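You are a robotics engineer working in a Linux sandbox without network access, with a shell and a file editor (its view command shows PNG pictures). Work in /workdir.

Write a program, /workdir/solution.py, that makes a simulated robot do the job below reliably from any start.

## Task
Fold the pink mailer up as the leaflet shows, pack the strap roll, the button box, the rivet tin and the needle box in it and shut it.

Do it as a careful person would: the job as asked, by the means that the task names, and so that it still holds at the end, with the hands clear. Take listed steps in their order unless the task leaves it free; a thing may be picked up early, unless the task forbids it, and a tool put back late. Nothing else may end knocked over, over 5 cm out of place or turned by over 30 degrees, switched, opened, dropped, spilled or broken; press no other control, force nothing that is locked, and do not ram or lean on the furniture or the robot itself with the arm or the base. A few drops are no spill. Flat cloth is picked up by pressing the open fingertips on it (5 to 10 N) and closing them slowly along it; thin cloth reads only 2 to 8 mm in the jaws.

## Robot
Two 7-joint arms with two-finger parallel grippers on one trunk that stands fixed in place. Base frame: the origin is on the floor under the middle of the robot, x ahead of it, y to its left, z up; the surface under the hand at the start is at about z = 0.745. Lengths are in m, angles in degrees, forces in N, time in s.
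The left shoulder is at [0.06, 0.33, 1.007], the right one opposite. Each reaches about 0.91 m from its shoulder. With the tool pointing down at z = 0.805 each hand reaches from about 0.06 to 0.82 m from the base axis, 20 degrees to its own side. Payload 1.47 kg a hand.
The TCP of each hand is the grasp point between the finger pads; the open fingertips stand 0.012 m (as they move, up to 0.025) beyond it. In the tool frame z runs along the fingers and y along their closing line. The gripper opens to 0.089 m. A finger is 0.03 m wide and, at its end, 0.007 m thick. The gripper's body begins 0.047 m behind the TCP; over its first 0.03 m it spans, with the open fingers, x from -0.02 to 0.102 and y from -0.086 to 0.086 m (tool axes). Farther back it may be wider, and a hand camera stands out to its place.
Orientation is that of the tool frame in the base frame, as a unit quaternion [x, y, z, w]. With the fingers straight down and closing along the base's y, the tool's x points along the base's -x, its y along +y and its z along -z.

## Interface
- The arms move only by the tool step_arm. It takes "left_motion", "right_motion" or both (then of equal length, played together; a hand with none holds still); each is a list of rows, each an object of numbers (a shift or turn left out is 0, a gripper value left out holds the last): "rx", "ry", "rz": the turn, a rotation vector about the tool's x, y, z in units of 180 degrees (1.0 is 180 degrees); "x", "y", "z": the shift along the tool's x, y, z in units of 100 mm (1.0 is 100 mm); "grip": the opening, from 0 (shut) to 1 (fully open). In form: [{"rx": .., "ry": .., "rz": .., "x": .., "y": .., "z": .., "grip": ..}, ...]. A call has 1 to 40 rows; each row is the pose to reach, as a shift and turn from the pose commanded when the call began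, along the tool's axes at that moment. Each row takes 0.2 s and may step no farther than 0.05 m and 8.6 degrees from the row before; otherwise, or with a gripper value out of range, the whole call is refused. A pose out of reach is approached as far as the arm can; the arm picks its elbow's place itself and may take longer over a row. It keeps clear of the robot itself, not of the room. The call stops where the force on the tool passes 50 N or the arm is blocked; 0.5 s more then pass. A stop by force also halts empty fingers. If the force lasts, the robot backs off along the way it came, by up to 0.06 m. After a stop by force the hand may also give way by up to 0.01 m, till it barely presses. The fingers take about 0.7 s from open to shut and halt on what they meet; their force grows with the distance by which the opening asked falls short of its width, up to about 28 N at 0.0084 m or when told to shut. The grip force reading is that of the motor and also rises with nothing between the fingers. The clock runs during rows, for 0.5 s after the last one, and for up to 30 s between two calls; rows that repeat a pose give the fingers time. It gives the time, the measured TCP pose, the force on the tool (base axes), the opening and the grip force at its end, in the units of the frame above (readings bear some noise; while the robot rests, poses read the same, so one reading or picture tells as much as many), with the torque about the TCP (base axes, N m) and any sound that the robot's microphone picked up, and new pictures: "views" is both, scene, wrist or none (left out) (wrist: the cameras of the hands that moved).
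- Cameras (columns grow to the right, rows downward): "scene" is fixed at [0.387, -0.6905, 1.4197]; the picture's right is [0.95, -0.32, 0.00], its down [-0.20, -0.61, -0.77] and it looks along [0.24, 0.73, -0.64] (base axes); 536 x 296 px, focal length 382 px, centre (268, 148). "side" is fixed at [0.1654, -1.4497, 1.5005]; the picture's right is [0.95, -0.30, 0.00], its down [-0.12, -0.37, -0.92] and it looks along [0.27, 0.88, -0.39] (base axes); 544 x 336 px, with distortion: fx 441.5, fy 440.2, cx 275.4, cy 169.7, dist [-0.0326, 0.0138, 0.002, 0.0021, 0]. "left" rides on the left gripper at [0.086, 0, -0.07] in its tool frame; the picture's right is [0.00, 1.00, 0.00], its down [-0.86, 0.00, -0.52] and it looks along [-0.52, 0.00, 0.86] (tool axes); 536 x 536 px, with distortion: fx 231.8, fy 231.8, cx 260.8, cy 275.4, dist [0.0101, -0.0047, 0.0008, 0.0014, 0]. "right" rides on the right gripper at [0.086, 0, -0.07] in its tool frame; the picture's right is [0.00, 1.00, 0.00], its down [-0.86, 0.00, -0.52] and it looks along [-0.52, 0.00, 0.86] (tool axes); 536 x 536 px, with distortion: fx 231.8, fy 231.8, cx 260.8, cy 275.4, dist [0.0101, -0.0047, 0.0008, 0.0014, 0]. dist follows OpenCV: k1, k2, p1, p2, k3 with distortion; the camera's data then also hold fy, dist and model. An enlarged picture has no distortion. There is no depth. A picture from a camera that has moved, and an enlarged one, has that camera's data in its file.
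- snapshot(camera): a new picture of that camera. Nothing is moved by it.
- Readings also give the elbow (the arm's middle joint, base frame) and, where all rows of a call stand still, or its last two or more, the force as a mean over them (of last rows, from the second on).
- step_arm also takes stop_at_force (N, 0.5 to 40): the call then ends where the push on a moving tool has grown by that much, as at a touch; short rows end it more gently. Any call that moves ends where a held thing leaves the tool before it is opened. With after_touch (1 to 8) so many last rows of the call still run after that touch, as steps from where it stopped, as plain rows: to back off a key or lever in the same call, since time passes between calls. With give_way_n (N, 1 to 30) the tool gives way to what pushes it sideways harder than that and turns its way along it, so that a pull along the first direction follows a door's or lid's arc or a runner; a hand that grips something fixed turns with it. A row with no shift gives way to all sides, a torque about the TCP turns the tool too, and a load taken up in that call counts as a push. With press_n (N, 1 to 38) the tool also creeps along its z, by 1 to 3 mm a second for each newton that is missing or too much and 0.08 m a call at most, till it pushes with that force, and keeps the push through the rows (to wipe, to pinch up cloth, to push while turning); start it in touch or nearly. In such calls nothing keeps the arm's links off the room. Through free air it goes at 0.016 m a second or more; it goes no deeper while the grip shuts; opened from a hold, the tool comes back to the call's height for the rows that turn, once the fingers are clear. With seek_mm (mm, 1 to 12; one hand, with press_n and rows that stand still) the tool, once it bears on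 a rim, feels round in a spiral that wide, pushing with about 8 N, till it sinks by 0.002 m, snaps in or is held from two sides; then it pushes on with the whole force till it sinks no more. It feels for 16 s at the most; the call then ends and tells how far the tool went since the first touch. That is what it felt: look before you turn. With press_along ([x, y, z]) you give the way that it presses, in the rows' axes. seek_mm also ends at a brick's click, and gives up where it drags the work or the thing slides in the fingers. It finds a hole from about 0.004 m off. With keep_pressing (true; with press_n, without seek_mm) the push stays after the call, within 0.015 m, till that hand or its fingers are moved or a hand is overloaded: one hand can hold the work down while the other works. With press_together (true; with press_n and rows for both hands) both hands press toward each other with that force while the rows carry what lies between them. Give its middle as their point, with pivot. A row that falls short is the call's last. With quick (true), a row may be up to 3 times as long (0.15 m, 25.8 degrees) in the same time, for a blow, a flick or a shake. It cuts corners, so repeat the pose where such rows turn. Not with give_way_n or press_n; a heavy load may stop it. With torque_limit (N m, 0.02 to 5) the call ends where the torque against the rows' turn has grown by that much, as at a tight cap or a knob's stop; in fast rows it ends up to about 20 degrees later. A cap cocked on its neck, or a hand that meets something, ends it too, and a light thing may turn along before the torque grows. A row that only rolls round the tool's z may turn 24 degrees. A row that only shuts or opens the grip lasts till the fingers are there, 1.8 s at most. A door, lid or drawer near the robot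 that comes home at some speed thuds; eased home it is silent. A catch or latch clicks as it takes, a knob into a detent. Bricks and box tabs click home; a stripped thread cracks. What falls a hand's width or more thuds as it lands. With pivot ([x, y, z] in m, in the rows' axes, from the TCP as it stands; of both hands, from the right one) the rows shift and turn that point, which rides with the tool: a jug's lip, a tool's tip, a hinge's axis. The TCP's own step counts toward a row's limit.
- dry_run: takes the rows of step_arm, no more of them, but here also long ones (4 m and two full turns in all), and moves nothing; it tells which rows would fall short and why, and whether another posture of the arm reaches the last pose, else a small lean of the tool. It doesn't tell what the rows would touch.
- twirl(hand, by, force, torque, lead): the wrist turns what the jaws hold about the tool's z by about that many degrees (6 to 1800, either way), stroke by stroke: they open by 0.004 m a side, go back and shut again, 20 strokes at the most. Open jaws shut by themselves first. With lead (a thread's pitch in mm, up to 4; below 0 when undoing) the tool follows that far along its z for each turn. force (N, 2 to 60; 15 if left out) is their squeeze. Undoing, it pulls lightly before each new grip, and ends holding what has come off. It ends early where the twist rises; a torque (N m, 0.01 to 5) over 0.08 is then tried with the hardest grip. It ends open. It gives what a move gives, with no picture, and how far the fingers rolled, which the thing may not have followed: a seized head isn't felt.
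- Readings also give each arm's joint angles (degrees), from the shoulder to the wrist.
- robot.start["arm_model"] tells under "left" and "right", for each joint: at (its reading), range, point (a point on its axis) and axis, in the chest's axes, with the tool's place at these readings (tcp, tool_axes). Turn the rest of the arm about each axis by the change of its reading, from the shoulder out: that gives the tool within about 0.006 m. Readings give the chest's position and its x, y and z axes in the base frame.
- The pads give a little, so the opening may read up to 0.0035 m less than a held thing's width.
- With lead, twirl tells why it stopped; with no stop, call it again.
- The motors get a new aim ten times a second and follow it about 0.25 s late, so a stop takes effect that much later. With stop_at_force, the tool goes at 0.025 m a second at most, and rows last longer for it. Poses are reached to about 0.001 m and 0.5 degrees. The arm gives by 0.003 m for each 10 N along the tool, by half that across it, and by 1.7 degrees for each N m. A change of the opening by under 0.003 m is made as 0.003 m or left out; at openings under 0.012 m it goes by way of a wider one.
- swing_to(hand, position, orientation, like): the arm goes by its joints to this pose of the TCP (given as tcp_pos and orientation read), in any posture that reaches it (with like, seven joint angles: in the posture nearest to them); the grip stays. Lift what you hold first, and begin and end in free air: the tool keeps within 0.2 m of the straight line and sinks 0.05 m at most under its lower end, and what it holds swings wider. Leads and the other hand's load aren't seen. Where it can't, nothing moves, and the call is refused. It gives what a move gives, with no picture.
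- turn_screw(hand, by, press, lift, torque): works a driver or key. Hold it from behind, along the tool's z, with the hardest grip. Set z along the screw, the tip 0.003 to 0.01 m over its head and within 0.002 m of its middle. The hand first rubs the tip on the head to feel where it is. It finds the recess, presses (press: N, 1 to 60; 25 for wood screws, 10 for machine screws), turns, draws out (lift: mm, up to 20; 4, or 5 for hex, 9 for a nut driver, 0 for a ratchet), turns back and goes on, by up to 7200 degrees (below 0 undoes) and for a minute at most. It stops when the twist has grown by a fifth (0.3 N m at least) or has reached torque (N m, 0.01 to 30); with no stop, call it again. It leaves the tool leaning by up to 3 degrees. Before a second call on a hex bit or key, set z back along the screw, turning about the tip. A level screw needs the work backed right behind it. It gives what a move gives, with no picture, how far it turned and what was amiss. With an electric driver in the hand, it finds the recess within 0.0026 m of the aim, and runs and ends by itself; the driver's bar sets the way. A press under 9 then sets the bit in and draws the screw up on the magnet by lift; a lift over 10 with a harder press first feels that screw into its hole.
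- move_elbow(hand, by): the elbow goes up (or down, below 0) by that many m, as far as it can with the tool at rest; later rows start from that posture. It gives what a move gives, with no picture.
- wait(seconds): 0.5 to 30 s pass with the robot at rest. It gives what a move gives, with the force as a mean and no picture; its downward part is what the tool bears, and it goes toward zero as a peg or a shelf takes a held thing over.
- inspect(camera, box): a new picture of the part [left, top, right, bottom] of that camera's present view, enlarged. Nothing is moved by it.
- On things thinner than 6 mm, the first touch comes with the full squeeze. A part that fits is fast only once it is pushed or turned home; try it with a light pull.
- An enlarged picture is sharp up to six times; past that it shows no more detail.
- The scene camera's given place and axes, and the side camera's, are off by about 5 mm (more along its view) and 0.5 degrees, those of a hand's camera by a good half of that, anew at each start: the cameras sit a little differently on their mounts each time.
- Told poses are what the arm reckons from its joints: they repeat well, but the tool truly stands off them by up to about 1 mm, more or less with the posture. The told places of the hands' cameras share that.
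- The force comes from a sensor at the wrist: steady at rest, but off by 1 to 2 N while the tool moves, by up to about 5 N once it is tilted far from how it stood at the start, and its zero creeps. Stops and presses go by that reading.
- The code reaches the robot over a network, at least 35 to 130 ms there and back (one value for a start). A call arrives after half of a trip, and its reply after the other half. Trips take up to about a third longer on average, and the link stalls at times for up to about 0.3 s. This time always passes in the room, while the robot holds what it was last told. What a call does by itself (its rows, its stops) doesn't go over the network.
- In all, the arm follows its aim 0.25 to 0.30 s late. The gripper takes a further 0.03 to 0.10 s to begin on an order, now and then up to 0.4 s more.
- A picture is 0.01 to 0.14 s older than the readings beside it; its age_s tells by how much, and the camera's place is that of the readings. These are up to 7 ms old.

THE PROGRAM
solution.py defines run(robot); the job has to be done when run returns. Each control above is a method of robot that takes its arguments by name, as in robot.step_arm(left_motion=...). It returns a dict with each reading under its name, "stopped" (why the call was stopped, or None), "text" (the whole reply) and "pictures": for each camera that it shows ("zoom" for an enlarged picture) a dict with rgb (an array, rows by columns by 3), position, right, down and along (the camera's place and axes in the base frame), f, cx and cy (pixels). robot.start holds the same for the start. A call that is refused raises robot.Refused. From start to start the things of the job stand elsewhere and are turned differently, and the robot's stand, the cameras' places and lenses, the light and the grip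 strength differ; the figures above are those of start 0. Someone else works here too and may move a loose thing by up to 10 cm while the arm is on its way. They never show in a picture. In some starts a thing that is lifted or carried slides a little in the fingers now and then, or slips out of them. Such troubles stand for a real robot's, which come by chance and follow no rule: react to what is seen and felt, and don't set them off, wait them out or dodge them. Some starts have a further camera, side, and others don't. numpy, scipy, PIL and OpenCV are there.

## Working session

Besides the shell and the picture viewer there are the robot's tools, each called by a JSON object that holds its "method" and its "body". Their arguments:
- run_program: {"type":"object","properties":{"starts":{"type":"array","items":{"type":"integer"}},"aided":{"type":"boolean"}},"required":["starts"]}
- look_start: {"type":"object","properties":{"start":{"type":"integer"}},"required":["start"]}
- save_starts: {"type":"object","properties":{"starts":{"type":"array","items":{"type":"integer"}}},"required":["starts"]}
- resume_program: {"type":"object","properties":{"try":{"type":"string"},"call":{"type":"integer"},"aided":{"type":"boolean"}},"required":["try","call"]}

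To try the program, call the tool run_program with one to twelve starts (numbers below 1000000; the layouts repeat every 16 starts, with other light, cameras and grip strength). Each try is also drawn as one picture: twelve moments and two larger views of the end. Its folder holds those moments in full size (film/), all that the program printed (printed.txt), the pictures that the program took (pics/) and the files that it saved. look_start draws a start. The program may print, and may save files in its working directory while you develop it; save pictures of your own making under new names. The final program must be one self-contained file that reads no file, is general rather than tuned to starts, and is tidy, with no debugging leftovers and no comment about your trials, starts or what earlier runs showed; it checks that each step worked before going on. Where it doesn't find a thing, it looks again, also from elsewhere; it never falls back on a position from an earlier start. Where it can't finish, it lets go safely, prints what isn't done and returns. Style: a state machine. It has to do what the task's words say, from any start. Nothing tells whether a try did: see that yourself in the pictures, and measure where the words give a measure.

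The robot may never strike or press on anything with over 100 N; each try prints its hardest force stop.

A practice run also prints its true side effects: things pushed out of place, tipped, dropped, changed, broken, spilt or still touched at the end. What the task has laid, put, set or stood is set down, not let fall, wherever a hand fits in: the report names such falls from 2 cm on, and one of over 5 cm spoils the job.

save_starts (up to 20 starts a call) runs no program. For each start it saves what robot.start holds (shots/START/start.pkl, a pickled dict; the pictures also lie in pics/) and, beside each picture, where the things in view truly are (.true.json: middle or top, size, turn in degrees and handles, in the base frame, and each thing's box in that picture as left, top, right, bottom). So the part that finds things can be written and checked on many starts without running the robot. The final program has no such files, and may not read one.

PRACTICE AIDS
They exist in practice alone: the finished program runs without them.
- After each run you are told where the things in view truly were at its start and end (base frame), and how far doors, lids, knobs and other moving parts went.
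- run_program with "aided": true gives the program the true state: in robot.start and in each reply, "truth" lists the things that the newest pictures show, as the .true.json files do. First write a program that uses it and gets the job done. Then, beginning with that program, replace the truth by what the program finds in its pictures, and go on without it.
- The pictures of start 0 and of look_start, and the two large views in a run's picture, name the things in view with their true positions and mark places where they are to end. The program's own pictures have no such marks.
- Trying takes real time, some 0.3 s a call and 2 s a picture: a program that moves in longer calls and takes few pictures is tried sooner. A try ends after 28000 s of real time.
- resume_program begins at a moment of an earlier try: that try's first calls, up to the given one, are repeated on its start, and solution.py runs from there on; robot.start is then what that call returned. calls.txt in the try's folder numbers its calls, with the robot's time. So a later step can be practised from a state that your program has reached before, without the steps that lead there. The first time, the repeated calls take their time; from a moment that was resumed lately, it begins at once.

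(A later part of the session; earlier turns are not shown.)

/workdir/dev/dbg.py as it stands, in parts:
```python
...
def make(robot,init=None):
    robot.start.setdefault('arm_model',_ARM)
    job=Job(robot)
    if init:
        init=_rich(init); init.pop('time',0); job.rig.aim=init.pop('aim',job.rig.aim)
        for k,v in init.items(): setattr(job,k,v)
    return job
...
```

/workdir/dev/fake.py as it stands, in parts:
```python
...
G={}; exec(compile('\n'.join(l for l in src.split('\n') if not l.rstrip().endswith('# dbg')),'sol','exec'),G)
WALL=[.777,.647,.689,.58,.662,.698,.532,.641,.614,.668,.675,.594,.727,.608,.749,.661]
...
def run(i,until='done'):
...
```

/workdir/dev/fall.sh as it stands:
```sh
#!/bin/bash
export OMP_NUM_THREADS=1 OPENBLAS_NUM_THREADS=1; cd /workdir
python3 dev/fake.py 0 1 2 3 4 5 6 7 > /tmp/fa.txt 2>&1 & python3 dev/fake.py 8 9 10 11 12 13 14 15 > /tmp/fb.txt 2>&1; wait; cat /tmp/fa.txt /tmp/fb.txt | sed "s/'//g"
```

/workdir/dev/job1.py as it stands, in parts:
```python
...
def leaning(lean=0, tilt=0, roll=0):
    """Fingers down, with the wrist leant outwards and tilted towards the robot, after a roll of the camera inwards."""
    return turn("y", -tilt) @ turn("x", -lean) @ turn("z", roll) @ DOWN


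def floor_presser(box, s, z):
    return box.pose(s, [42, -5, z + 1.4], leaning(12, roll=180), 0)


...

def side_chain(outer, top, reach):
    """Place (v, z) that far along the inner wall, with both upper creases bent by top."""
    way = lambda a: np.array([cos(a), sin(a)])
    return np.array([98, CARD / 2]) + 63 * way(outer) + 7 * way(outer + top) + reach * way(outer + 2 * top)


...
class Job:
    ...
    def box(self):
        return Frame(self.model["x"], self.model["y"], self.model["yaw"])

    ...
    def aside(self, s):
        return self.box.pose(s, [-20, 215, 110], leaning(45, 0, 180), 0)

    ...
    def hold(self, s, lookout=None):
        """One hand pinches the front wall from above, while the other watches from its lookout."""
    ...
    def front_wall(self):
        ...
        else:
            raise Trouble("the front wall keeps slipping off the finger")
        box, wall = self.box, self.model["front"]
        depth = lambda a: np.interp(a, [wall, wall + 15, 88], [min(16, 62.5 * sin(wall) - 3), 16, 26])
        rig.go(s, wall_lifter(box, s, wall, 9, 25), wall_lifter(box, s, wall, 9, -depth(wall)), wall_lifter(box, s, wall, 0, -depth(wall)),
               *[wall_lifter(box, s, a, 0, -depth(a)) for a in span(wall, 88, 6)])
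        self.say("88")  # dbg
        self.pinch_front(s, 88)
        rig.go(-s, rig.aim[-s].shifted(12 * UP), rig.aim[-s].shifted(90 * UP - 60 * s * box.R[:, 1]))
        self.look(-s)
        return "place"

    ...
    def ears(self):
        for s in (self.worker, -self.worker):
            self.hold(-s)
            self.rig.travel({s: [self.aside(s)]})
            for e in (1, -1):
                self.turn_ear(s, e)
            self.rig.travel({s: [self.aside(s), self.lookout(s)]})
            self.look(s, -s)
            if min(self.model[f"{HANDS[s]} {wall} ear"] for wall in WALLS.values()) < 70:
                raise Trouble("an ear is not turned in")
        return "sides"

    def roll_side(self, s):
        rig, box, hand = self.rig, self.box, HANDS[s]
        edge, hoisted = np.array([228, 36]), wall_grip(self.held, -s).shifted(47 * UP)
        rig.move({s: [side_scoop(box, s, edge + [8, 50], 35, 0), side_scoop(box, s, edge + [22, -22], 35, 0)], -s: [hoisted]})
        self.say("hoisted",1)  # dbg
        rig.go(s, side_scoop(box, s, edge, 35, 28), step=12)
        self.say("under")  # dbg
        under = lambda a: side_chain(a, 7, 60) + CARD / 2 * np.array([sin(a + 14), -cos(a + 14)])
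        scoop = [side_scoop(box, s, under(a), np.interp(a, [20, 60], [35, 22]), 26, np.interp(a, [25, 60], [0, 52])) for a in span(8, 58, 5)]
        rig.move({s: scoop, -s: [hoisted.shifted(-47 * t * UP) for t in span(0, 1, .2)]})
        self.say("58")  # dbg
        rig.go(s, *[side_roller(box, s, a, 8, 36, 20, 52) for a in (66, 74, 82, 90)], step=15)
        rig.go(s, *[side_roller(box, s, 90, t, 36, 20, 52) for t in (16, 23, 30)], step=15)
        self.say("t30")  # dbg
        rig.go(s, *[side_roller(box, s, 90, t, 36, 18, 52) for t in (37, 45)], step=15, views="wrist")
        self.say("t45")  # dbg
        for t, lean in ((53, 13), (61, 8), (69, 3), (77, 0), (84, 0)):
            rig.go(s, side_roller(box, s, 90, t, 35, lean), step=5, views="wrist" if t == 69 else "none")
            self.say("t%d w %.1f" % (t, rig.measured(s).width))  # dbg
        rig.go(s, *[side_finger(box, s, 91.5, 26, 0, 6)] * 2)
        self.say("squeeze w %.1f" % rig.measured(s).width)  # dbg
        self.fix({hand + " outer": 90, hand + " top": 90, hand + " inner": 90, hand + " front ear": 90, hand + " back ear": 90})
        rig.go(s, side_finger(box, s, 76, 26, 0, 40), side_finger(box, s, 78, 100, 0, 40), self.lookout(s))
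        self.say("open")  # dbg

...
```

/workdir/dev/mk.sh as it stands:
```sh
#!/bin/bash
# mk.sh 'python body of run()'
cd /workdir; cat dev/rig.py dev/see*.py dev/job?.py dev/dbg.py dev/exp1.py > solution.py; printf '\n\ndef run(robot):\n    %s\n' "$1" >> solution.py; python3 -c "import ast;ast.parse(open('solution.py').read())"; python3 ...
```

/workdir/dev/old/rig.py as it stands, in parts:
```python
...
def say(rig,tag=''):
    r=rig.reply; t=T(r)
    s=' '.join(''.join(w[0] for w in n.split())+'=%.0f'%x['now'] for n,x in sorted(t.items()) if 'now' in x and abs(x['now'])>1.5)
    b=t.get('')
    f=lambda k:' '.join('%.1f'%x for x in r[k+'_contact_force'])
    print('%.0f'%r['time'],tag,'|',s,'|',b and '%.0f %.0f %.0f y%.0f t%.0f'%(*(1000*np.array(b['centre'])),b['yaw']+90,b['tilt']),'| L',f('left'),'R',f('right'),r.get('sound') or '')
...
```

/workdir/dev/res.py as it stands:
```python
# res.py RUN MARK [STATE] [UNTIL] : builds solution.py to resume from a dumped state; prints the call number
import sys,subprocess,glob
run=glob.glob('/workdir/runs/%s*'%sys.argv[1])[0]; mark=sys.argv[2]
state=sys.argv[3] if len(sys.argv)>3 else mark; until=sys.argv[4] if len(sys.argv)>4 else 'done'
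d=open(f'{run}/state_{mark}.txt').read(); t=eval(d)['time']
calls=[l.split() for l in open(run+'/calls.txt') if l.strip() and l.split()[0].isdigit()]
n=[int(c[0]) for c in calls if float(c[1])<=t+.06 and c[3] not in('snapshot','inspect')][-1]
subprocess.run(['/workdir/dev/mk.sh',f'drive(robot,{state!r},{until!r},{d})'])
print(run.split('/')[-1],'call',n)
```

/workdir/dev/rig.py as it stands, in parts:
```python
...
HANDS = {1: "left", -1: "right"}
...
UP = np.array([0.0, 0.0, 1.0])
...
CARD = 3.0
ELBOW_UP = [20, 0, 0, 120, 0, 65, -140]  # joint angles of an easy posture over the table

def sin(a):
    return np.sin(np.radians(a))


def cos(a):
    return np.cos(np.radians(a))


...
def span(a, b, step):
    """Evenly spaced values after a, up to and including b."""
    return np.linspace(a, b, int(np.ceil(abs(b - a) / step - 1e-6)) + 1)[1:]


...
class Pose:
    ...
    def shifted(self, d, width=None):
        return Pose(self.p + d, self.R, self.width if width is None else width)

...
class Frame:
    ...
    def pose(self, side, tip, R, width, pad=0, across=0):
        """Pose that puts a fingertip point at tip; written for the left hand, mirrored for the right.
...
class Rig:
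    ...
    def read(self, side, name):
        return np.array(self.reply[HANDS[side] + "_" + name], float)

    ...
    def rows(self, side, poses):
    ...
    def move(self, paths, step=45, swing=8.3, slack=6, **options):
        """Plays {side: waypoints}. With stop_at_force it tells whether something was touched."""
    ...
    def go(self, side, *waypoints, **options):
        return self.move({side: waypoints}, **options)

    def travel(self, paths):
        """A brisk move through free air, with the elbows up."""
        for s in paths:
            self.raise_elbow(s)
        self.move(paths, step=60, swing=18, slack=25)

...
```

View /workdir/runs/042_start4/film.png

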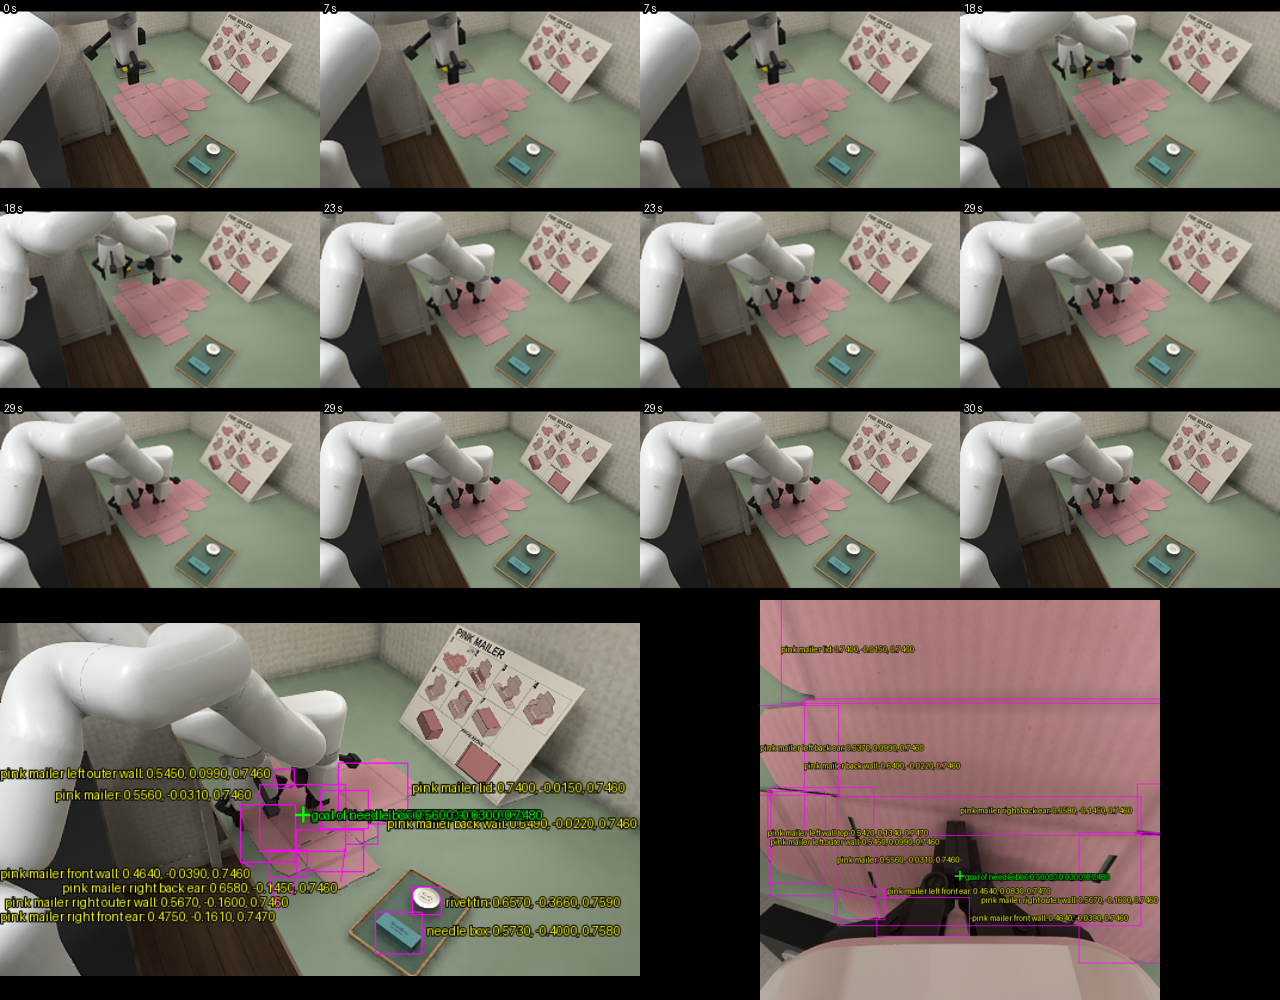

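```bash
cd /workdir; cat > /tmp/g.py <<'E'
import sys,os; sys.path.insert(0,'/workdir/dev')
import fake; from fake import *
import importlib
lean,tilt=float(sys.argv[1]),float(sys.argv[2])
G['floor_presser']=lambda box,s,z: box.pose(s,[42,-5,z+1.4],G['leaning'](lean,tilt,roll=180),0)
out=[]
for i in range(16):
    rob=run(i,'place'); L=rob.log
    out.append('%d:%.0f/%.0f/%.0f'%(i,1000*min(e['gap'] for e in L),max(e['err'] for e in L),1000*(WALL[i]-max(e['ey'] for e in L if e['h']=='left'))))
print(lean,tilt,' '.join(out))
E
export OMP_NUM_THREADS=1 OPENBLAS_NUM_THREADS=1; (python3 /tmp/g.py 12 0; python3 /tmp/g.py 22 0) & (python3 /tmp/g.py 30 0; python3 /tmp/g.py 25 -10); wait
```

```text
12.0 0.0 0:-4/0/412 1:23/0/250 2:-5/0/344 3:-35/0/231 4:-6/0/345 5:5/0/384 6:-3/0/214 7:-9/0/292 8:25/0/221 9:25/0/313 10:25/0/284 11:25/0/245 12:2/0/375 13:-25/0/279 14:25/0/405 15:-16/0/294
30.0 0.0 0:41/0/412 1:41/0/250 2:38/0/344 3:16/0/231 4:41/0/345 5:41/0/384 6:41/0/214 7:41/0/292 8:41/0/221 9:41/0/313 10:41/0/284 11:41/0/245 12:41/0/375 13:26/0/279 14:41/0/405 15:40/0/294
22.0 0.0 0:22/0/412 1:33/0/250 2:16/0/344 3:-7/0/231 4:22/0/345 5:33/0/384 6:22/0/214 7:18/0/292 8:33/0/221 9:33/0/313 10:33/0/284 11:33/0/245 12:28/0/375 13:1/0/279 14:33/0/405 15:15/0/294
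25.0 -10.0 0:47/0/412 1:52/0/250 2:46/0/344 3:16/0/231 4:45/0/345 5:52/0/384 6:48/0/214 7:42/0/292 8:52/0/221 9:52/0/313 10:52/0/284 11:52/0/245 12:52/0/375 13:26/0/279 14:52/0/405 15:37/0/294
```

```bash
cd /workdir; cat runs/042_start4/calls.txt | cut -c1-100; cat > dev/exp1.py <<'E'

def exp(robot):
    job=make(robot); rig=job.rig
    def probe(tag):
        for d in ([12,0,0],[40,0,0],[0,-30,0],[0,30,0]):
            poses=[rig.aim[1].shifted(np.array(d)*t) for t in (.25,.5,.75,1)]
            print(tag,d,robot.dry_run(left_motion=rig.rows(1,poses))['text'][:200].replace('\n',' '))
        print(rig.read(1,'joint angles'),rig.read(-1,'joint angles'))
    rig.move({s:[rig.aim[s].shifted(10*UP)] for s in HANDS})
    probe('a')
    rig.go(-1,rig.aim[-1].shifted([0,-100,30]))
    probe('b')
E
dev/mk.sh "exp(robot)"
```

```text
1 6.7 s swing_to
2 8.4 s move_elbow
3 10.1 s step_arm
4 10.2 s snapshot
5 10.2 s snapshot
6 18.0 s step_arm
7 18.0 s snapshot
8 19.9 s step_arm
9 21.6 s step_arm
10 23.3 s step_arm
11 25.1 s step_arm
12 26.1 s step_arm
13 27.1 s step_arm
14 27.9 s step_arm
15 29.3 s step_arm
16 29.3 s snapshot
17 29.4 s snapshot
18 29.5 s snapshot
```

{"method": "resume_program", "body": {"try": "042_start4", "call": 15}}

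```text
start 4: the program ran to its end; ended at 33 s after 10 calls; force stops 0; side effects: none; picture: runs/043_start4/film.png
truly, at the start (base frame, m): pink mailer middle [0.556, -0.031, 0.746], turned -85.0 degrees; strap roll middle [0.663, 0.293, 0.76], turned -91.0 degrees; pink mailer inside top [0.56, -0.03, 0.748], turned -85.0 degrees; button box middle [0.573, 0.298, 0.759], turned -96.0 degrees; rivet tin middle [0.657, -0.366, 0.759], turned -65.0 degrees; needle box middle [0.573, -0.4, 0.758], turned -71.0 degrees; pink mailer right front ear middle [0.475, -0.161, 0.746], turned to -0.0 degrees (shut 90.0, open 0.0); pink mailer right wall top middle [0.57, -0.195, 0.746], turned to 0.0 degrees (shut 90.0, open 0.0); pink mailer right outer wall middle [0.567, -0.16, 0.746], turned to 0.0 degrees (shut 90.0, open 0.0); pink mailer right inner wall middle [0.573, -0.229, 0.746], turned to 0.0 degrees (shut 90.0, open 0.0); pink mailer front wall middle [0.463, -0.039, 0.746], turned to 0.0 degrees (shut 90.0, open 0.0); pink mailer right back ear middle [0.658, -0.145, 0.746], turned to 0.0 degrees (shut 90.0, open 0.0); notions tray middle [0.615, -0.383, 0.75], turned -68.0 degrees; pink mailer left front ear middle [0.453, 0.083, 0.746], turned to -0.0 degrees (shut 90.0, open 0.0); pink mailer back wall middle [0.648, -0.023, 0.746], turned to -0.0 degrees (shut 90.0, open 0.0)
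truly, at the end (base frame, m): pink mailer middle [0.55, -0.045, 0.747], turned -85.0 degrees; strap roll middle [0.663, 0.293, 0.76], turned -91.0 degrees; pink mailer inside top [0.554, -0.045, 0.748], turned -85.0 degrees; button box middle [0.573, 0.298, 0.759], turned -96.0 degrees; rivet tin middle [0.657, -0.366, 0.759], turned -65.0 degrees; needle box middle [0.573, -0.4, 0.758], turned -71.0 degrees; pink mailer front wall middle [0.457, -0.054, 0.747], turned to 0.1 degrees (shut 90.0, open 0.0); pink mailer right outer wall middle [0.561, -0.175, 0.747], turned to 0.0 degrees (shut 90.0, open 0.0); pink mailer right back ear middle [0.652, -0.159, 0.747], turned to 0.0 degrees (shut 90.0, open 0.0); pink mailer left front ear middle [0.447, 0.068, 0.747], turned to 0.0 degrees (shut 90.0, open 0.0); pink mailer right wall top middle [0.565, -0.209, 0.747], turned to 0.0 degrees (shut 90.0, open 0.0); pink mailer back wall middle [0.642, -0.037, 0.746], turned to 0.0 degrees (shut 90.0, open 0.0); pink mailer left outer wall middle [0.538, 0.084, 0.747], turned to 0.0 degrees (shut 90.0, open 0.0); pink mailer right inner wall middle [0.568, -0.244, 0.747], turned to 0.0 degrees (shut 90.0, open 0.0); pink mailer right front ear middle [0.469, -0.175, 0.747], turned to 0.0 degrees (shut 90.0, open 0.0); pink mailer left wall top middle [0.535, 0.119, 0.747], turned to -0.0 degrees (shut 90.0, open 0.0)
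truly, parts that move: pink mailer right front ear turns from 90 (shut) to 0 (open) degrees: -0 at the start, -0 to -0 on the way, 0 at the end; pink mailer right wall top turns from 90 (shut) to 0 (open) degrees: 0 at the start, 0 to 0 on the way, 0 at the end; pink mailer right outer wall turns from 90 (shut) to 0 (open) degrees: 0 at the start, 0 to 0.2 on the way, 0 at the end; pink mailer right inner wall turns from 90 (shut) to 0 (open) degrees: 0 at the start, 0 to 0 on the way, 0 at the end; pink mailer front wall turns from 90 (shut) to 0 (open) degrees: 0 at the start, 0 to 0.1 on the way, 0.1 at the end; pink mailer right back ear turns from 90 (shut) to 0 (open) degrees: 0 at the start, 0 to 0 on the way, 0 at the end; pink mailer left front ear turns from 90 (shut) to 0 (open) degrees: -0 at the start, -0 to -0 on the way, 0 at the end; pink mailer back wall turns from 90 (shut) to 0 (open) degrees: -0 at the start, -0 to -0 on the way, 0 at the end
a [12, 0, 0] left hand would fall short: row 1, 2, 3, 4 (row 1: the arm would meet the other arm; short by 0.003 m and 0.0 degrees; no clear posture reaches the last pose from here; it does with the tool turned by
a [40, 0, 0] left hand would fall short: row 1, 2, 3, 4 (row 1: the arm would meet the other arm; short by 0.01 m and 0.0 degrees; no clear posture reaches the last pose from here; it does with the tool turned by 
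a [0, -30, 0] left hand would fall short: row 1, 2, 3, 4 (row 1: the arm would meet the other arm; short by 0.008 m and 0.0 degrees; no clear posture reaches the last pose from here; it does with the tool turned by
a [0, 30, 0] every row is in reach
[ 62.5  28.4 -22.5 116.7  14.1  35.2 -53.4] [ 39.3  39.5 -14.9  97.4  31.2  42.6   0.1]
b [12, 0, 0] every row is in reach
b [40, 0, 0] every row is in reach
b [0, -30, 0] every row is in reach
b [0, 30, 0] every row is in reach
[ 62.5  28.4 -22.4 116.7  14.1  35.2 -53.4] [ 32.6  31.3 -16.6 106.9  29.9  44.3  -8.7]
```

```bash
cd /workdir; sed -i 's/return box.pose(s, \[42, -5, z + 1.4\], leaning(12, roll=180), 0)/return box.pose(s, [42, -9, z + 3.3], leaning(28, roll=180), 0)/' dev/job1.py; sed -i 's/rig.aim\[-s\].shifted(90 \* UP - 60 \* s \* box.R\[:, 1\])/rig.aim[-s].shifted(90 * UP - 60 * s * box.R[:, 1])/' dev/job1.py; dev/fall.sh | head -20;  dev/mk.sh "drive(robot,until='sides')"
```

```text
0 t=188 elbows 5 maxy 0.572 {wall: 0, err: 0, lim: 2, gap: 0, jump: 1, low: 0}
1 t=186 elbows 4 maxy 0.397 {wall: 0, err: 0, lim: 3, gap: 0, jump: 1, low: 0}
2 t=190 elbows 7 maxy 0.576 {wall: 0, err: 0, lim: 9, gap: 0, jump: 1, low: 0}
3 t=187 elbows 4 maxy 0.401 {wall: 0, err: 0, lim: 1, gap: 0, jump: 0, low: 0}
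4 t=191 elbows 4 maxy 0.421 {wall: 0, err: 1, lim: 2, gap: 0, jump: 2, low: 0}
5 t=194 elbows 6 maxy 0.376 {wall: 0, err: 1, lim: 26, gap: 0, jump: 2, low: 0}
6 t=184 elbows 2 maxy 0.339 {wall: 0, err: 0, lim: 1, gap: 0, jump: 1, low: 0}
7 t=186 elbows 4 maxy 0.391 {wall: 0, err: 0, lim: 2, gap: 0, jump: 3, low: 0}
8 t=187 elbows 4 maxy 0.422 {wall: 0, err: 0, lim: 2, gap: 0, jump: 1, low: 0}
9 t=187 elbows 4 maxy 0.377 {wall: 0, err: 1, lim: 2, gap: 0, jump: 1, low: 0}
10 t=189 elbows 6 maxy 0.391 {wall: 0, err: 0, lim: 3, gap: 0, jump: 2, low: 0}
11 t=184 elbows 2 maxy 0.349 {wall: 0, err: 0, lim: 1, gap: 0, jump: 0, low: 0}
12 t=185 elbows 3 maxy 0.380 {wall: 0, err: 1, lim: 4, gap: 0, jump: 1, low: 0}
13 t=184 elbows 2 maxy 0.367 {wall: 0, err: 0, lim: 1, gap: 0, jump: 1, low: 0}
14 t=189 elbows 5 maxy 0.573 {wall: 0, err: 0, lim: 3, gap: 0, jump: 1, low: 0}
15 t=187 elbows 4 maxy 0.376 {wall: 0, err: 1, lim: 3, gap: 0, jump: 2, low: 0}
```

{"method": "run_program", "body": {"starts": [4], "aided": true}}

```text
start 4: the program ran to its end; ended at 180 s after 93 calls; force stops 0; side effects: order box front is still touched; picture: runs/044_start4/film.png
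truly, at the start (base frame, m): pink mailer middle [0.556, -0.031, 0.746], turned -85.0 degrees; strap roll middle [0.663, 0.293, 0.76], turned -91.0 degrees; pink mailer inside top [0.56, -0.03, 0.748], turned -85.0 degrees; button box middle [0.573, 0.298, 0.759], turned -96.0 degrees; rivet tin middle [0.657, -0.366, 0.759], turned -65.0 degrees; needle box middle [0.573, -0.4, 0.758], turned -71.0 degrees; pink mailer right front ear middle [0.475, -0.161, 0.746], turned to -0.0 degrees (shut 90.0, open 0.0); pink mailer right wall top middle [0.57, -0.195, 0.746], turned to 0.0 degrees (shut 90.0, open 0.0); pink mailer right outer wall middle [0.567, -0.16, 0.746], turned to 0.0 degrees (shut 90.0, open 0.0); pink mailer right inner wall middle [0.573, -0.229, 0.746], turned to 0.0 degrees (shut 90.0, open 0.0); pink mailer front wall middle [0.463, -0.039, 0.746], turned to 0.0 degrees (shut 90.0, open 0.0); pink mailer right back ear middle [0.658, -0.145, 0.746], turned to 0.0 degrees (shut 90.0, open 0.0); notions tray middle [0.615, -0.383, 0.75], turned -68.0 degrees; pink mailer left front ear middle [0.453, 0.083, 0.746], turned to -0.0 degrees (shut 90.0, open 0.0); pink mailer back wall middle [0.648, -0.023, 0.746], turned to -0.0 degrees (shut 90.0, open 0.0)
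truly, at the end (base frame, m): pink mailer middle [0.484, -0.058, 0.747], turned -84.0 degrees; strap roll middle [0.663, 0.293, 0.76], turned -91.0 degrees; pink mailer inside top [0.488, -0.058, 0.748], turned -84.0 degrees; button box middle [0.573, 0.298, 0.759], turned -96.0 degrees; rivet tin middle [0.657, -0.366, 0.759], turned -65.0 degrees; needle box middle [0.573, -0.4, 0.758], turned -71.0 degrees; pink mailer right front ear middle [0.461, -0.154, 0.776], turned to 92.9 degrees (shut 90.0, open 0.0); pink mailer front wall middle [0.424, -0.064, 0.778], turned to 91.8 degrees (shut 90.0, open 0.0); pink mailer right outer wall middle [0.497, -0.187, 0.747], turned to 0.4 degrees (shut 90.0, open 0.0); pink mailer right back ear middle [0.542, -0.152, 0.785], turned to 80.1 degrees (shut 90.0, open 0.0); pink mailer right wall top middle [0.501, -0.222, 0.747], turned to 0.5 degrees (shut 90.0, open 0.0); pink mailer back wall middle [0.557, -0.051, 0.776], turned to 68.2 degrees (shut 90.0, open 0.0); pink mailer left front ear middle [0.442, 0.033, 0.776], turned to 90.2 degrees (shut 90.0, open 0.0); pink mailer left wall top middle [0.467, 0.106, 0.747], turned to 0.2 degrees (shut 90.0, open 0.0); pink mailer right inner wall middle [0.504, -0.256, 0.748], turned to 0.3 degrees (shut 90.0, open 0.0); pink mailer left inner wall middle [0.464, 0.14, 0.747], turned to 0.0 degrees (shut 90.0, open 0.0)
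truly, parts that move: pink mailer right front ear turns from 90 (shut) to 0 (open) degrees: -0 at the start, -0 to 171.3 on the way, 92.9 at the end; pink mailer right wall top turns from 90 (shut) to 0 (open) degrees: 0 at the start, 0 to 0.6 on the way, 0.5 at the end; pink mailer right outer wall turns from 90 (shut) to 0 (open) degrees: 0 at the start, 0 to 0.6 on the way, 0.4 at the end; pink mailer right inner wall turns from 90 (shut) to 0 (open) degrees: 0 at the start, 0 to 0.4 on the way, 0.3 at the end; pink mailer front wall turns from 90 (shut) to 0 (open) degrees: 0 at the start, 0 to 132.1 on the way, 91.8 at the end; pink mailer right back ear turns from 90 (shut) to 0 (open) degrees: 0 at the start, -20.7 to 149.2 on the way, 80.1 at the end; pink mailer left front ear turns from 90 (shut) to 0 (open) degrees: -0 at the start, -0 to 165.6 on the way, 90.2 at the end; pink mailer back wall turns from 90 (shut) to 0 (open) degrees: -0 at the start, -0 to 144.1 on the way, 68.2 at the end
 -30 747 y5 t0 | L -0.1 0.3 3.6 R -0.3 0.2 0.2 
51 over [ -3.1  49.9  33.7  91.1  16.   71.3 -62.8] | f=132 | 495 -53 746 y0 t0 | L 0.3 -0.9 2.5 R 0.0 0.2 -0.5 
== back_wall 57.5
59 SEEN 495.4 -55.8 y-0.1 f=90 mis 0.00 | f=92 | 496 -53 746 y0 t0 | L 0.0 0.1 2.6 R -0.1 0.1 -0.2 
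62 hoisted | f=49 Z b=20 rbe=20 ri=30 | 493 -54 776 y0 t6 | L -0.5 -0.1 -0.6 R 0.1 0.0 0.0 
66 fork | f=92 rbe=48 | 495 -53 747 y0 t0 | L -0.8 1.2 3.1 R 0.5 -0.5 -0.4 
68 pinch 3.3 | f=92 rbe=50 | 495 -53 746 y0 t0 | L -0.3 0.2 2.8 R -0.3 1.2 2.6 
70 60 [   3.    30.3   -6.6  113.8   63.4   62.8 -100.8] | f=92 rbe=22 | 495 -53 747 y0 t1 | L -0.1 0.0 3.1 R 0.7 0.5 0.8 
79 over [ -72.4   59.3   70.1  141.6   17.1    5.3 -174.6] | b=142 f=75 rbe=-20 | 487 -54 749 y3 t2 | L -0.3 -0.1 -0.2 R 1.5 0.7 6.9 
108 off | rbe=4 | 484 -58 747 y6 t0 | L 0.0 -0.1 0.1 R -0.4 0.6 -0.3 
114 SEEN 487.0 -58.6 y5.2 b=87 f=70 lbe=-23 lfe=-2 l=-6 rbe=3 rfe=-1 mis 0.02 | lbe=-8 | 484 -58 747 y6 t0 | L -0.1 -0.2 -0.1 R 0.0 0.2 -0.2 
== ears 113.7
118 SEEN 484.1 -61.3 y5.9 b=85 f=72 lbe=-23 lfe=-2 l=-1 rbe=4 rfe=-1 mis 0.00 | b=84 f=75 | 484 -58 747 y6 t0 | L -0.3 -0.1 0.0 R 0.1 0.1 -0.3 
122 pinch 2.9 | b=84 f=72 lbe=-8 | 484 -59 747 y6 t0 | L 0.2 -0.2 2.0 R 0.2 0.1 -0.1 
124 SEEN 482.0 -62.4 y5.6 b=82 f=91 lbe=-23 lfe=-2 l=-4 rbe=4 rfe=-1 mis 0.00 | b=82 f=92 lbe=-8 | 483 -59 747 y6 t0 | L -1.3 1.1 5.4 R -0.3 0.1 -0.1 
130 ear over | b=73 f=92 rbe=149 | 484 -58 746 y6 t0 | L 0.0 0.9 5.6 R -0.6 -0.8 0.0 
138 ear over | b=71 f=92 rbe=80 rfe=170 | 483 -59 746 y5 t0 | L -1.1 1.6 5.8 R 0.8 0.0 -0.3 
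144 SEEN 483.1 -59.9 y5.5 b=75 f=93 lbe=-14 lfe=-2 l=-4 rbe=81 rfe=93 mis 0.00 | b=72 f=92 lbe=-8 rfe=93 | 483 -58 747 y6 t0 | L 0.2 -1.4 3.8 R 0.6 -0.2 -0.5 
150 SEEN 484.2 -56.7 y5.8 b=73 f=76 lbe=-8 lfe=-1 l=-4 rbe=81 rfe=93 mis 0.00 | f=76 rbe=80 rfe=93 | 484 -59 746 y6 t0 | L -0.2 0.1 0.0 R -0.4 -0.3 -0.1 
154 pinch 2.9 | b=72 f=76 rbe=80 rfe=93 | 485 -58 746 y6 t0 | L -0.1 0.0 0.0 R -0.7 -0.3 2.8 
155 SEEN 484.9 -55.5 y6.0 b=73 f=92 lbe=-7 lfe=0 l=-4 rbe=81 rfe=93 mis 0.00 | b=72 f=92 rbe=80 rfe=93 | 484 -57 747 y6 t0 | L -0.2 0.0 -0.1 R -0.3 1.4 2.7 
164 ear over | b=70 f=92 lbe=154 rbe=80 rfe=93 | 486 -60 746 y5 t0 | L -1.1 1.1 0.4 R 0.7 -1.6 2.8 
174 ear over | f=92 lbe=84 lfe=166 rbe=80 rfe=93 | 484 -59 746 y6 t0 | L 0.6 1.3 0.5 R -0.8 -1.7 3.7 
180 SEEN 484.7 -57.9 y5.8 b=68 f=92 lbe=83 lfe=90 l=-4 rbe=77 rfe=93 mis 0.00 | b=68 f=92 lfe=90 rbe=80 rfe=93 | 484 -58 747 y6 t0 | L -0.6 0.5 0.1 R -0.3 1.3 2.4
```

```bash
cd /workdir; python3 - <<'E'
p='dev/job1.py'; s=open(p).read()
s=s.replace('''def side_chain(outer''','''def wing_pusher(box, s, wall, gap=0, v=112):
    """Shut fingers, reaching in from the side, against the back of the upright lid's wing."""
    return box.pose(s, [61.5 + 135 * cos(wall) + 17 + gap, v, 135 * sin(wall)], leaning(58, 0, 180), 0)


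def side_chain(outer''')
s=s.replace('''    def roll_side(self, s):
''','''    def right_back_wall(self, s):
        """Turning the ears in leaves the back wall leaning out; a light push on the lid stands it up again."""
        box, wall = self.box, self.model["back"] + min(self.model["lid"], 0) / 2
        self.rig.travel({s: [self.aside(s), wing_pusher(box, s, wall, 16, 190)]})
        self.rig.go(s, wing_pusher(box, s, wall, 16), *[wing_pusher(box, s, a) for a in (*span(wall, 101, 4), 101, 101, 97, 93, 89, 85)],
                    wing_pusher(box, s, 85, 6, 190))
        self.say("righted",1)  # dbg
        self.rig.travel({s: [self.aside(s)]})
        self.model["back"] = 86

    def roll_side(self, s):
''')
s=s.replace('''            self.hold(-s)
            self.roll_side(s)
''','''            self.hold(-s)
            if self.model["back"] < 85:
                self.right_back_wall(s)
            self.mark("roll%d" % s)  # dbg
            self.roll_side(s)
''')
open(p,'w').write(s)
E
V=err,gap python3 dev/fake.py 4 6 14 | head -20; python3 dev/res.py 044 sides sides pack
```

```text
4 t=191 elbows 4 maxy 0.421 {'wall': 0, 'err': 1, 'lim': 2, 'gap': 0, 'jump': 2, 'low': 0}
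     back_wall:747 l err 3 [-5, 14, 55, 139, 98, -8, -148]
6 t=184 elbows 2 maxy 0.339 {'wall': 0, 'err': 0, 'lim': 1, 'gap': 0, 'jump': 1, 'low': 0}
14 t=189 elbows 5 maxy 0.573 {'wall': 0, 'err': 0, 'lim': 3, 'gap': 0, 'jump': 1, 'low': 0}
044_start4 call 91
```

{"method": "resume_program", "body": {"try": "044_start4", "call": 91, "aided": true}}

```text
start 4: the program ran to its end; ended at 248 s after 49 calls; force stops 0; side effects: none; picture: runs/045_start4/film.png
truly, at the start (base frame, m): pink mailer middle [0.556, -0.031, 0.746], turned -85.0 degrees; strap roll middle [0.663, 0.293, 0.76], turned -91.0 degrees; pink mailer inside top [0.56, -0.03, 0.748], turned -85.0 degrees; button box middle [0.573, 0.298, 0.759], turned -96.0 degrees; rivet tin middle [0.657, -0.366, 0.759], turned -65.0 degrees; needle box middle [0.573, -0.4, 0.758], turned -71.0 degrees; pink mailer right front ear middle [0.475, -0.161, 0.746], turned to -0.0 degrees (shut 90.0, open 0.0); pink mailer right wall top middle [0.57, -0.195, 0.746], turned to 0.0 degrees (shut 90.0, open 0.0); pink mailer right outer wall middle [0.567, -0.16, 0.746], turned to 0.0 degrees (shut 90.0, open 0.0); pink mailer right inner wall middle [0.573, -0.229, 0.746], turned to 0.0 degrees (shut 90.0, open 0.0); pink mailer front wall middle [0.463, -0.039, 0.746], turned to 0.0 degrees (shut 90.0, open 0.0); pink mailer right back ear middle [0.658, -0.145, 0.746], turned to 0.0 degrees (shut 90.0, open 0.0); notions tray middle [0.615, -0.383, 0.75], turned -68.0 degrees; pink mailer left front ear middle [0.453, 0.083, 0.746], turned to -0.0 degrees (shut 90.0, open 0.0); pink mailer back wall middle [0.648, -0.023, 0.746], turned to -0.0 degrees (shut 90.0, open 0.0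)
truly, at the end (base frame, m): pink mailer middle [0.484, -0.058, 0.746], turned -84.0 degrees; strap roll middle [0.663, 0.293, 0.76], turned -91.0 degrees; pink mailer inside top [0.488, -0.057, 0.748], turned -84.0 degrees; button box middle [0.573, 0.298, 0.759], turned -96.0 degrees; rivet tin middle [0.657, -0.366, 0.759], turned -65.0 degrees; needle box middle [0.573, -0.4, 0.758], turned -71.0 degrees; pink mailer left front ear middle [0.432, 0.032, 0.782], turned to 90.0 degrees (shut 90.0, open 0.0); pink mailer front wall middle [0.415, -0.065, 0.777], turned to 76.0 degrees (shut 90.0, open 0.0); pink mailer right inner wall middle [0.496, -0.173, 0.821], turned to 59.4 degrees (shut 90.0, open 0.0); pink mailer left inner wall middle [0.471, 0.061, 0.821], turned to 58.6 degrees (shut 90.0, open 0.0); pink mailer right wall top middle [0.499, -0.196, 0.798], turned to 30.6 degrees (shut 90.0, open 0.0); pink mailer left wall top middle [0.468, 0.083, 0.797], turned to 30.3 degrees (shut 90.0, open 0.0); pink mailer right front ear middle [0.452, -0.155, 0.782], turned to 92.9 degrees (shut 90.0, open 0.0); pink mailer left outer wall middle [0.471, 0.061, 0.77], turned to 48.2 degrees (shut 90.0, open 0.0); pink mailer right outer wall middle [0.497, -0.175, 0.771], turned to 50.2 degrees (shut 90.0, open 0.0); pink mailer left back ear middle [0.514, 0.044, 0.782], turned to 83.8 degrees (shut 90.0, open 0.0)
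truly, parts that move: pink mailer right front ear turns from 90 (shut) to 0 (open) degrees: -0 at the start, -0 to 171.3 on the way, 92.9 at the end; pink mailer right wall top turns from 90 (shut) to 0 (open) degrees: 0 at the start, 0 to 64.2 on the way, 30.6 at the end; pink mailer right outer wall turns from 90 (shut) to 0 (open) degrees: 0 at the start, 0 to 90.5 on the way, 50.2 at the end; pink mailer right inner wall turns from 90 (shut) to 0 (open) degrees: 0 at the start, 0 to 113 on the way, 59.4 at the end; pink mailer front wall turns from 90 (shut) to 0 (open) degrees: 0 at the start, 0 to 132.1 on the way, 76 at the end; pink mailer right back ear turns from 90 (shut) to 0 (open) degrees: 0 at the start, -20.7 to 149.2 on the way, 89.4 at the end; pink mailer left front ear turns from 90 (shut) to 0 (open) degrees: -0 at the start, -0 to 165.6 on the way, 90 at the end; pink mailer back wall turns from 90 (shut) to 0 (open) degrees: -0 at the start, -0 to 144.1 on the way, 78.2 at the end

208 SEEN 481.1 -35.1 y5.5 b=85 f=92 l=-43 rbe=67 rfe=95 mis 0.04 | b=78 f=92 lfe=90 li=59 lo=50 lt=30 rbe=80 rfe=93 | 484 -58 746 y6 t0 | L 0.0 0.5 0.4 R -0.6 -0.7 2.4 
214 SEEN 483.5 -60.4 y6.0 b=83 f=75 l=-27 rbe=81 rfe=104 mis 0.01 | f=76 lbe=84 lfe=90 li=59 lo=50 lt=30 rbe=80 rfe=93 | 485 -58 746 y6 t0 | L -0.2 0.5 0.2 R -0.2 0.1 -0.5 
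218 pinch 2.9 | b=77 f=75 lbe=84 lfe=90 li=59 lo=50 lt=30 rbe=80 rfe=93 | 483 -58 747 y6 t0 | L -0.3 0.8 2.5 R -0.2 0.1 -0.4 
219 SEEN 481.0 -60.8 y6.3 b=79 f=92 l=-7 rbe=81 rfe=94 mis 0.00 | b=77 f=92 lbe=84 lfe=90 li=59 lo=48 lt=30 rbe=80 rfe=93 | 483 -58 747 y6 t0 | L 0.0 0.4 3.0 R -0.1 0.2 -0.7 
225 righted | b=84 f=92 lbe=84 lfe=90 li=59 lo=48 lt=30 rfe=93 rw=5 Z b=32 lbe=32 li=74 | 483 -58 746 y6 t0 | L -1.0 1.7 5.5 R 0.1 0.1 -0.3 
229 hoisted | f=71 lbe=84 lfe=90 li=59 lo=48 lt=30 Z lbe=40 li=92 ri=24 | 478 -58 769 y6 t22 | L -0.7 0.7 0.1 R -0.2 0.2 -0.3 
230 under | f=71 lbe=84 lfe=90 li=59 lo=48 lt=30 rfe=93 ro=3 | 478 -58 769 y6 t22 | L -0.4 1.7 0.5 R 0.2 -1.8 -0.6 
232 58 | f=92 lbe=84 lfe=90 li=59 lo=48 lt=30 rfe=93 ri=6 ro=61 rt=6 | 482 -58 747 y6 t0 | L -0.3 1.3 4.8 R 0.0 -1.0 -0.5 
235 t30 | f=92 lfe=90 li=59 lo=48 lt=30 rbe=94 rfe=93 ri=14 ro=90 rt=37 | 482 -58 746 y6 t0 | L -0.5 1.9 4.8 R 0.9 -1.0 2.2 
236 t45 | f=92 lfe=90 li=59 lo=48 lt=30 rbe=100 rfe=93 ri=18 ro=90 rt=64 | 482 -58 747 y6 t0 | L -0.8 2.3 4.5 R 1.1 -0.6 3.1 
237 t53 w 42.9 | f=92 lfe=90 li=59 lo=48 lt=30 rbe=98 rfe=93 ri=44 ro=90 rt=58 | 482 -58 746 y6 t0 | L -0.6 1.2 4.3 R -0.4 -0.8 4.6 
238 t61 w 40.0 | f=92 lfe=90 li=59 lo=48 lt=30 rbe=95 rfe=94 ri=72 ro=90 rt=48 | 482 -58 746 y6 t0 | L -1.3 1.3 4.6 R 0.0 0.4 2.9 
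239 t69 w 36.7 | f=92 lfe=90 li=59 lo=48 lt=30 rbe=94 rfe=93 ri=88 ro=90 rt=45 | 482 -58 746 y6 t0 | L -1.3 1.0 4.1 R -0.3 1.6 6.7 
241 t77 w 29.9 | f=92 lfe=90 li=59 lo=48 lt=30 rbe=89 rfe=93 ri=100 ro=89 rt=42 | 482 -59 746 y6 t0 | L -1.3 0.0 4.5 R -2.3 4.2 11.6 
242 t84 w 27.3 | f=92 lfe=90 li=59 lo=48 lt=30 rbe=89 rfe=93 ri=108 ro=89 rt=39 | 482 -59 746 y6 t0 | L -0.4 -3.2 2.5 R -4.0 7.1 13.9 
243 squeeze w 24.0 | f=92 lfe=90 li=59 lo=48 lt=30 rbe=89 rfe=93 ri=113 ro=90 rt=40 | 482 -59 746 y6 t0 | L -0.2 -3.7 0.8 R -7.6 5.3 23.4 
245 open | b=78 f=92 lbe=84 lfe=90 li=59 lo=48 lt=30 rfe=93 ri=60 rt=31 | 483 -57 747 y6 t0 | L -0.6 1.3 4.1 R 0.1 -0.2 -0.6 
245 SEEN 485.0 -82.6 y5.9 b=86 f=92 l=-41 mis 0.04 | b=78 f=92 lbe=84 lfe=90 li=59 lo=48 lt=30 rfe=93 ri=60 rt=31 | 483 -57 747 y6 t0 | L -0.6 1.3 4.1 R 0.1 -0.2 -0.6
```

```bash
cd /workdir; head -24 runs/045_start4/printed.txt | cut -c1-170; ls runs/045_start4/pics runs/045_start4/film
```

```text
== sides 179.8
181 SEEN 483.9 -56.6 y5.6 b=70 f=93 lbe=84 lfe=91 l=-4 rbe=77 rfe=93 mis 0.00 | b=68 f=92 lfe=90 rbe=80 rfe=93 | 484 -58 747 y6 t0 | L -0.2 0.4 0.0 R -0.5 0.7 3.0 
188 righted | b=85 f=92 lfe=90 rbe=80 rfe=93 Z b=32 rbe=32 | 484 -58 747 y6 t0 | L -0.3 0.4 0.2 R -0.4 0.4 3.2 
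191 hoisted | b=76 f=70 lfe=90 rbe=80 rfe=93 Z b=26 li=24 rbe=40 | 479 -59 770 y6 t22 | L -0.8 0.4 -0.1 R -0.3 -0.3 -0.4 
192 under | f=70 lbe=84 lfe=90 lo=3 rbe=80 rfe=93 | 479 -59 770 y6 t22 | L -0.2 1.6 -0.4 R 0.0 -1.6 -0.3 
195 58 | f=92 lbe=84 lfe=90 li=6 lo=61 lt=7 rbe=80 rfe=93 | 484 -57 747 y6 t0 | L 0.0 1.1 0.1 R 0.3 -0.6 2.9 
198 t30 | f=92 lbe=94 lfe=90 li=14 lo=90 lt=37 rbe=80 rfe=93 | 484 -58 746 y6 t0 | L 0.2 1.5 2.8 R 0.0 -0.7 3.2 
199 t45 | f=92 lbe=100 lfe=90 li=18 lo=90 lt=63 rbe=80 rfe=93 | 484 -58 746 y6 t0 | L -0.9 1.6 4.3 R 0.2 -0.2 3.1 
200 t53 w 43.6 | f=92 lbe=98 lfe=90 li=46 lo=90 lt=55 rbe=80 rfe=93 | 484 -58 746 y6 t0 | L -0.8 1.1 5.7 R -0.1 -0.3 2.6 
201 t61 w 40.7 | f=92 lbe=94 lfe=91 li=75 lo=90 lt=46 rbe=80 rfe=93 | 484 -58 746 y6 t0 | L -0.3 0.3 4.8 R 0.0 0.0 1.8 
202 t69 w 36.1 | f=92 lbe=92 lfe=90 li=90 lo=90 lt=41 rbe=80 rfe=93 | 484 -57 746 y6 t0 | L -0.3 -0.9 6.6 R -0.5 0.3 2.8 
203 t77 w 31.2 | f=92 lbe=89 lfe=90 li=99 lo=89 lt=39 rbe=80 rfe=93 | 484 -57 746 y6 t0 | L -2.3 -2.2 12.8 R -0.3 1.5 3.0 
204 t84 w 28.8 | f=92 lbe=89 lfe=90 li=107 lo=89 lt=36 rbe=80 rfe=93 | 484 -57 746 y6 t0 | L -1.7 -6.0 16.4 R -0.6 1.9 2.6 
206 squeeze w 26.8 | f=92 lbe=89 lfe=90 li=111 lo=89 lt=36 rbe=80 rfe=93 | 484 -57 746 y6 t0 | L -5.1 -2.9 25.3 R -0.5 2.3 1.9 
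208 open | b=78 f=92 lfe=90 li=59 lo=50 lt=30 rbe=80 rfe=93 | 484 -58 747 y6 t0 | L 0.0 0.5 0.4 R -0.6 -0.7 2.4 
208 SEEN 481.1 -35.1 y5.5 b=85 f=92 l=-43 rbe=67 rfe=95 mis 0.04 | b=78 f=92 lfe=90 li=59 lo=50 lt=30 rbe=80 rfe=93 | 484 -58 746 y6 t0 | L 0.0 0.5 0.4 R -0.6 -0.7 2.4 
214 SEEN 483.5 -60.4 y6.0 b=83 f=75 l=-27 rbe=81 rfe=104 mis 0.01 | f=76 lbe=84 lfe=90 li=59 lo=50 lt=30 rbe=80 rfe=93 | 485 -58 746 y6 t0 | L -0.2 0.5 0.2 R -0.2 0.1 -0.
218 pinch 2.9 | b=77 f=75 lbe=84 lfe=90 li=59 lo=50 lt=30 rbe=80 rfe=93 | 483 -58 747 y6 t0 | L -0.3 0.8 2.5 R -0.2 0.1 -0.4 
219 SEEN 481.0 -60.8 y6.3 b=79 f=92 l=-7 rbe=81 rfe=94 mis 0.00 | b=77 f=92 lbe=84 lfe=90 li=59 lo=48 lt=30 rbe=80 rfe=93 | 483 -58 747 y6 t0 | L 0.0 0.4 3.0 R -0.1 0.2 -
225 righted | b=84 f=92 lbe=84 lfe=90 li=59 lo=48 lt=30 rfe=93 rw=5 Z b=32 lbe=32 li=74 | 483 -58 746 y6 t0 | L -1.0 1.7 5.5 R 0.1 0.1 -0.3 
229 hoisted | f=71 lbe=84 lfe=90 li=59 lo=48 lt=30 Z lbe=40 li=92 ri=24 | 478 -58 769 y6 t22 | L -0.7 0.7 0.1 R -0.2 0.2 -0.3 
230 under | f=71 lbe=84 lfe=90 li=59 lo=48 lt=30 rfe=93 ro=3 | 478 -58 769 y6 t22 | L -0.4 1.7 0.5 R 0.2 -1.8 -0.6 
232 58 | f=92 lbe=84 lfe=90 li=59 lo=48 lt=30 rfe=93 ri=6 ro=61 rt=6 | 482 -58 747 y6 t0 | L -0.3 1.3 4.8 R 0.0 -1.0 -0.5 
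235 t30 | f=92 lfe=90 li=59 lo=48 lt=30 rbe=94 rfe=93 ri=14 ro=90 rt=37 | 482 -58 746 y6 t0 | L -0.5 1.9 4.8 R 0.9 -1.0 2.2 
runs/045_start4/film:
00_0s.png
01_22s.png
02_34s.png
03_51s.png
04_64s.png
05_104s.png
06_118s.png
07_142s.png
08_159s.png
09_189s.png
10_211s.png
11_248s.png

runs/045_start4/pics:
116_left.json
116_left.png
127_left.json
127_left.png
131_left.json
131_left.png
136_left.json
136_left.png
137_right.json
137_right.png
142_right.json
142_right.png
146_right.json
146_right.png
157_right.json
157_right.png
161_right.json
161_right.png
166_right.json
166_right.png
167_left.json
167_left.png
```

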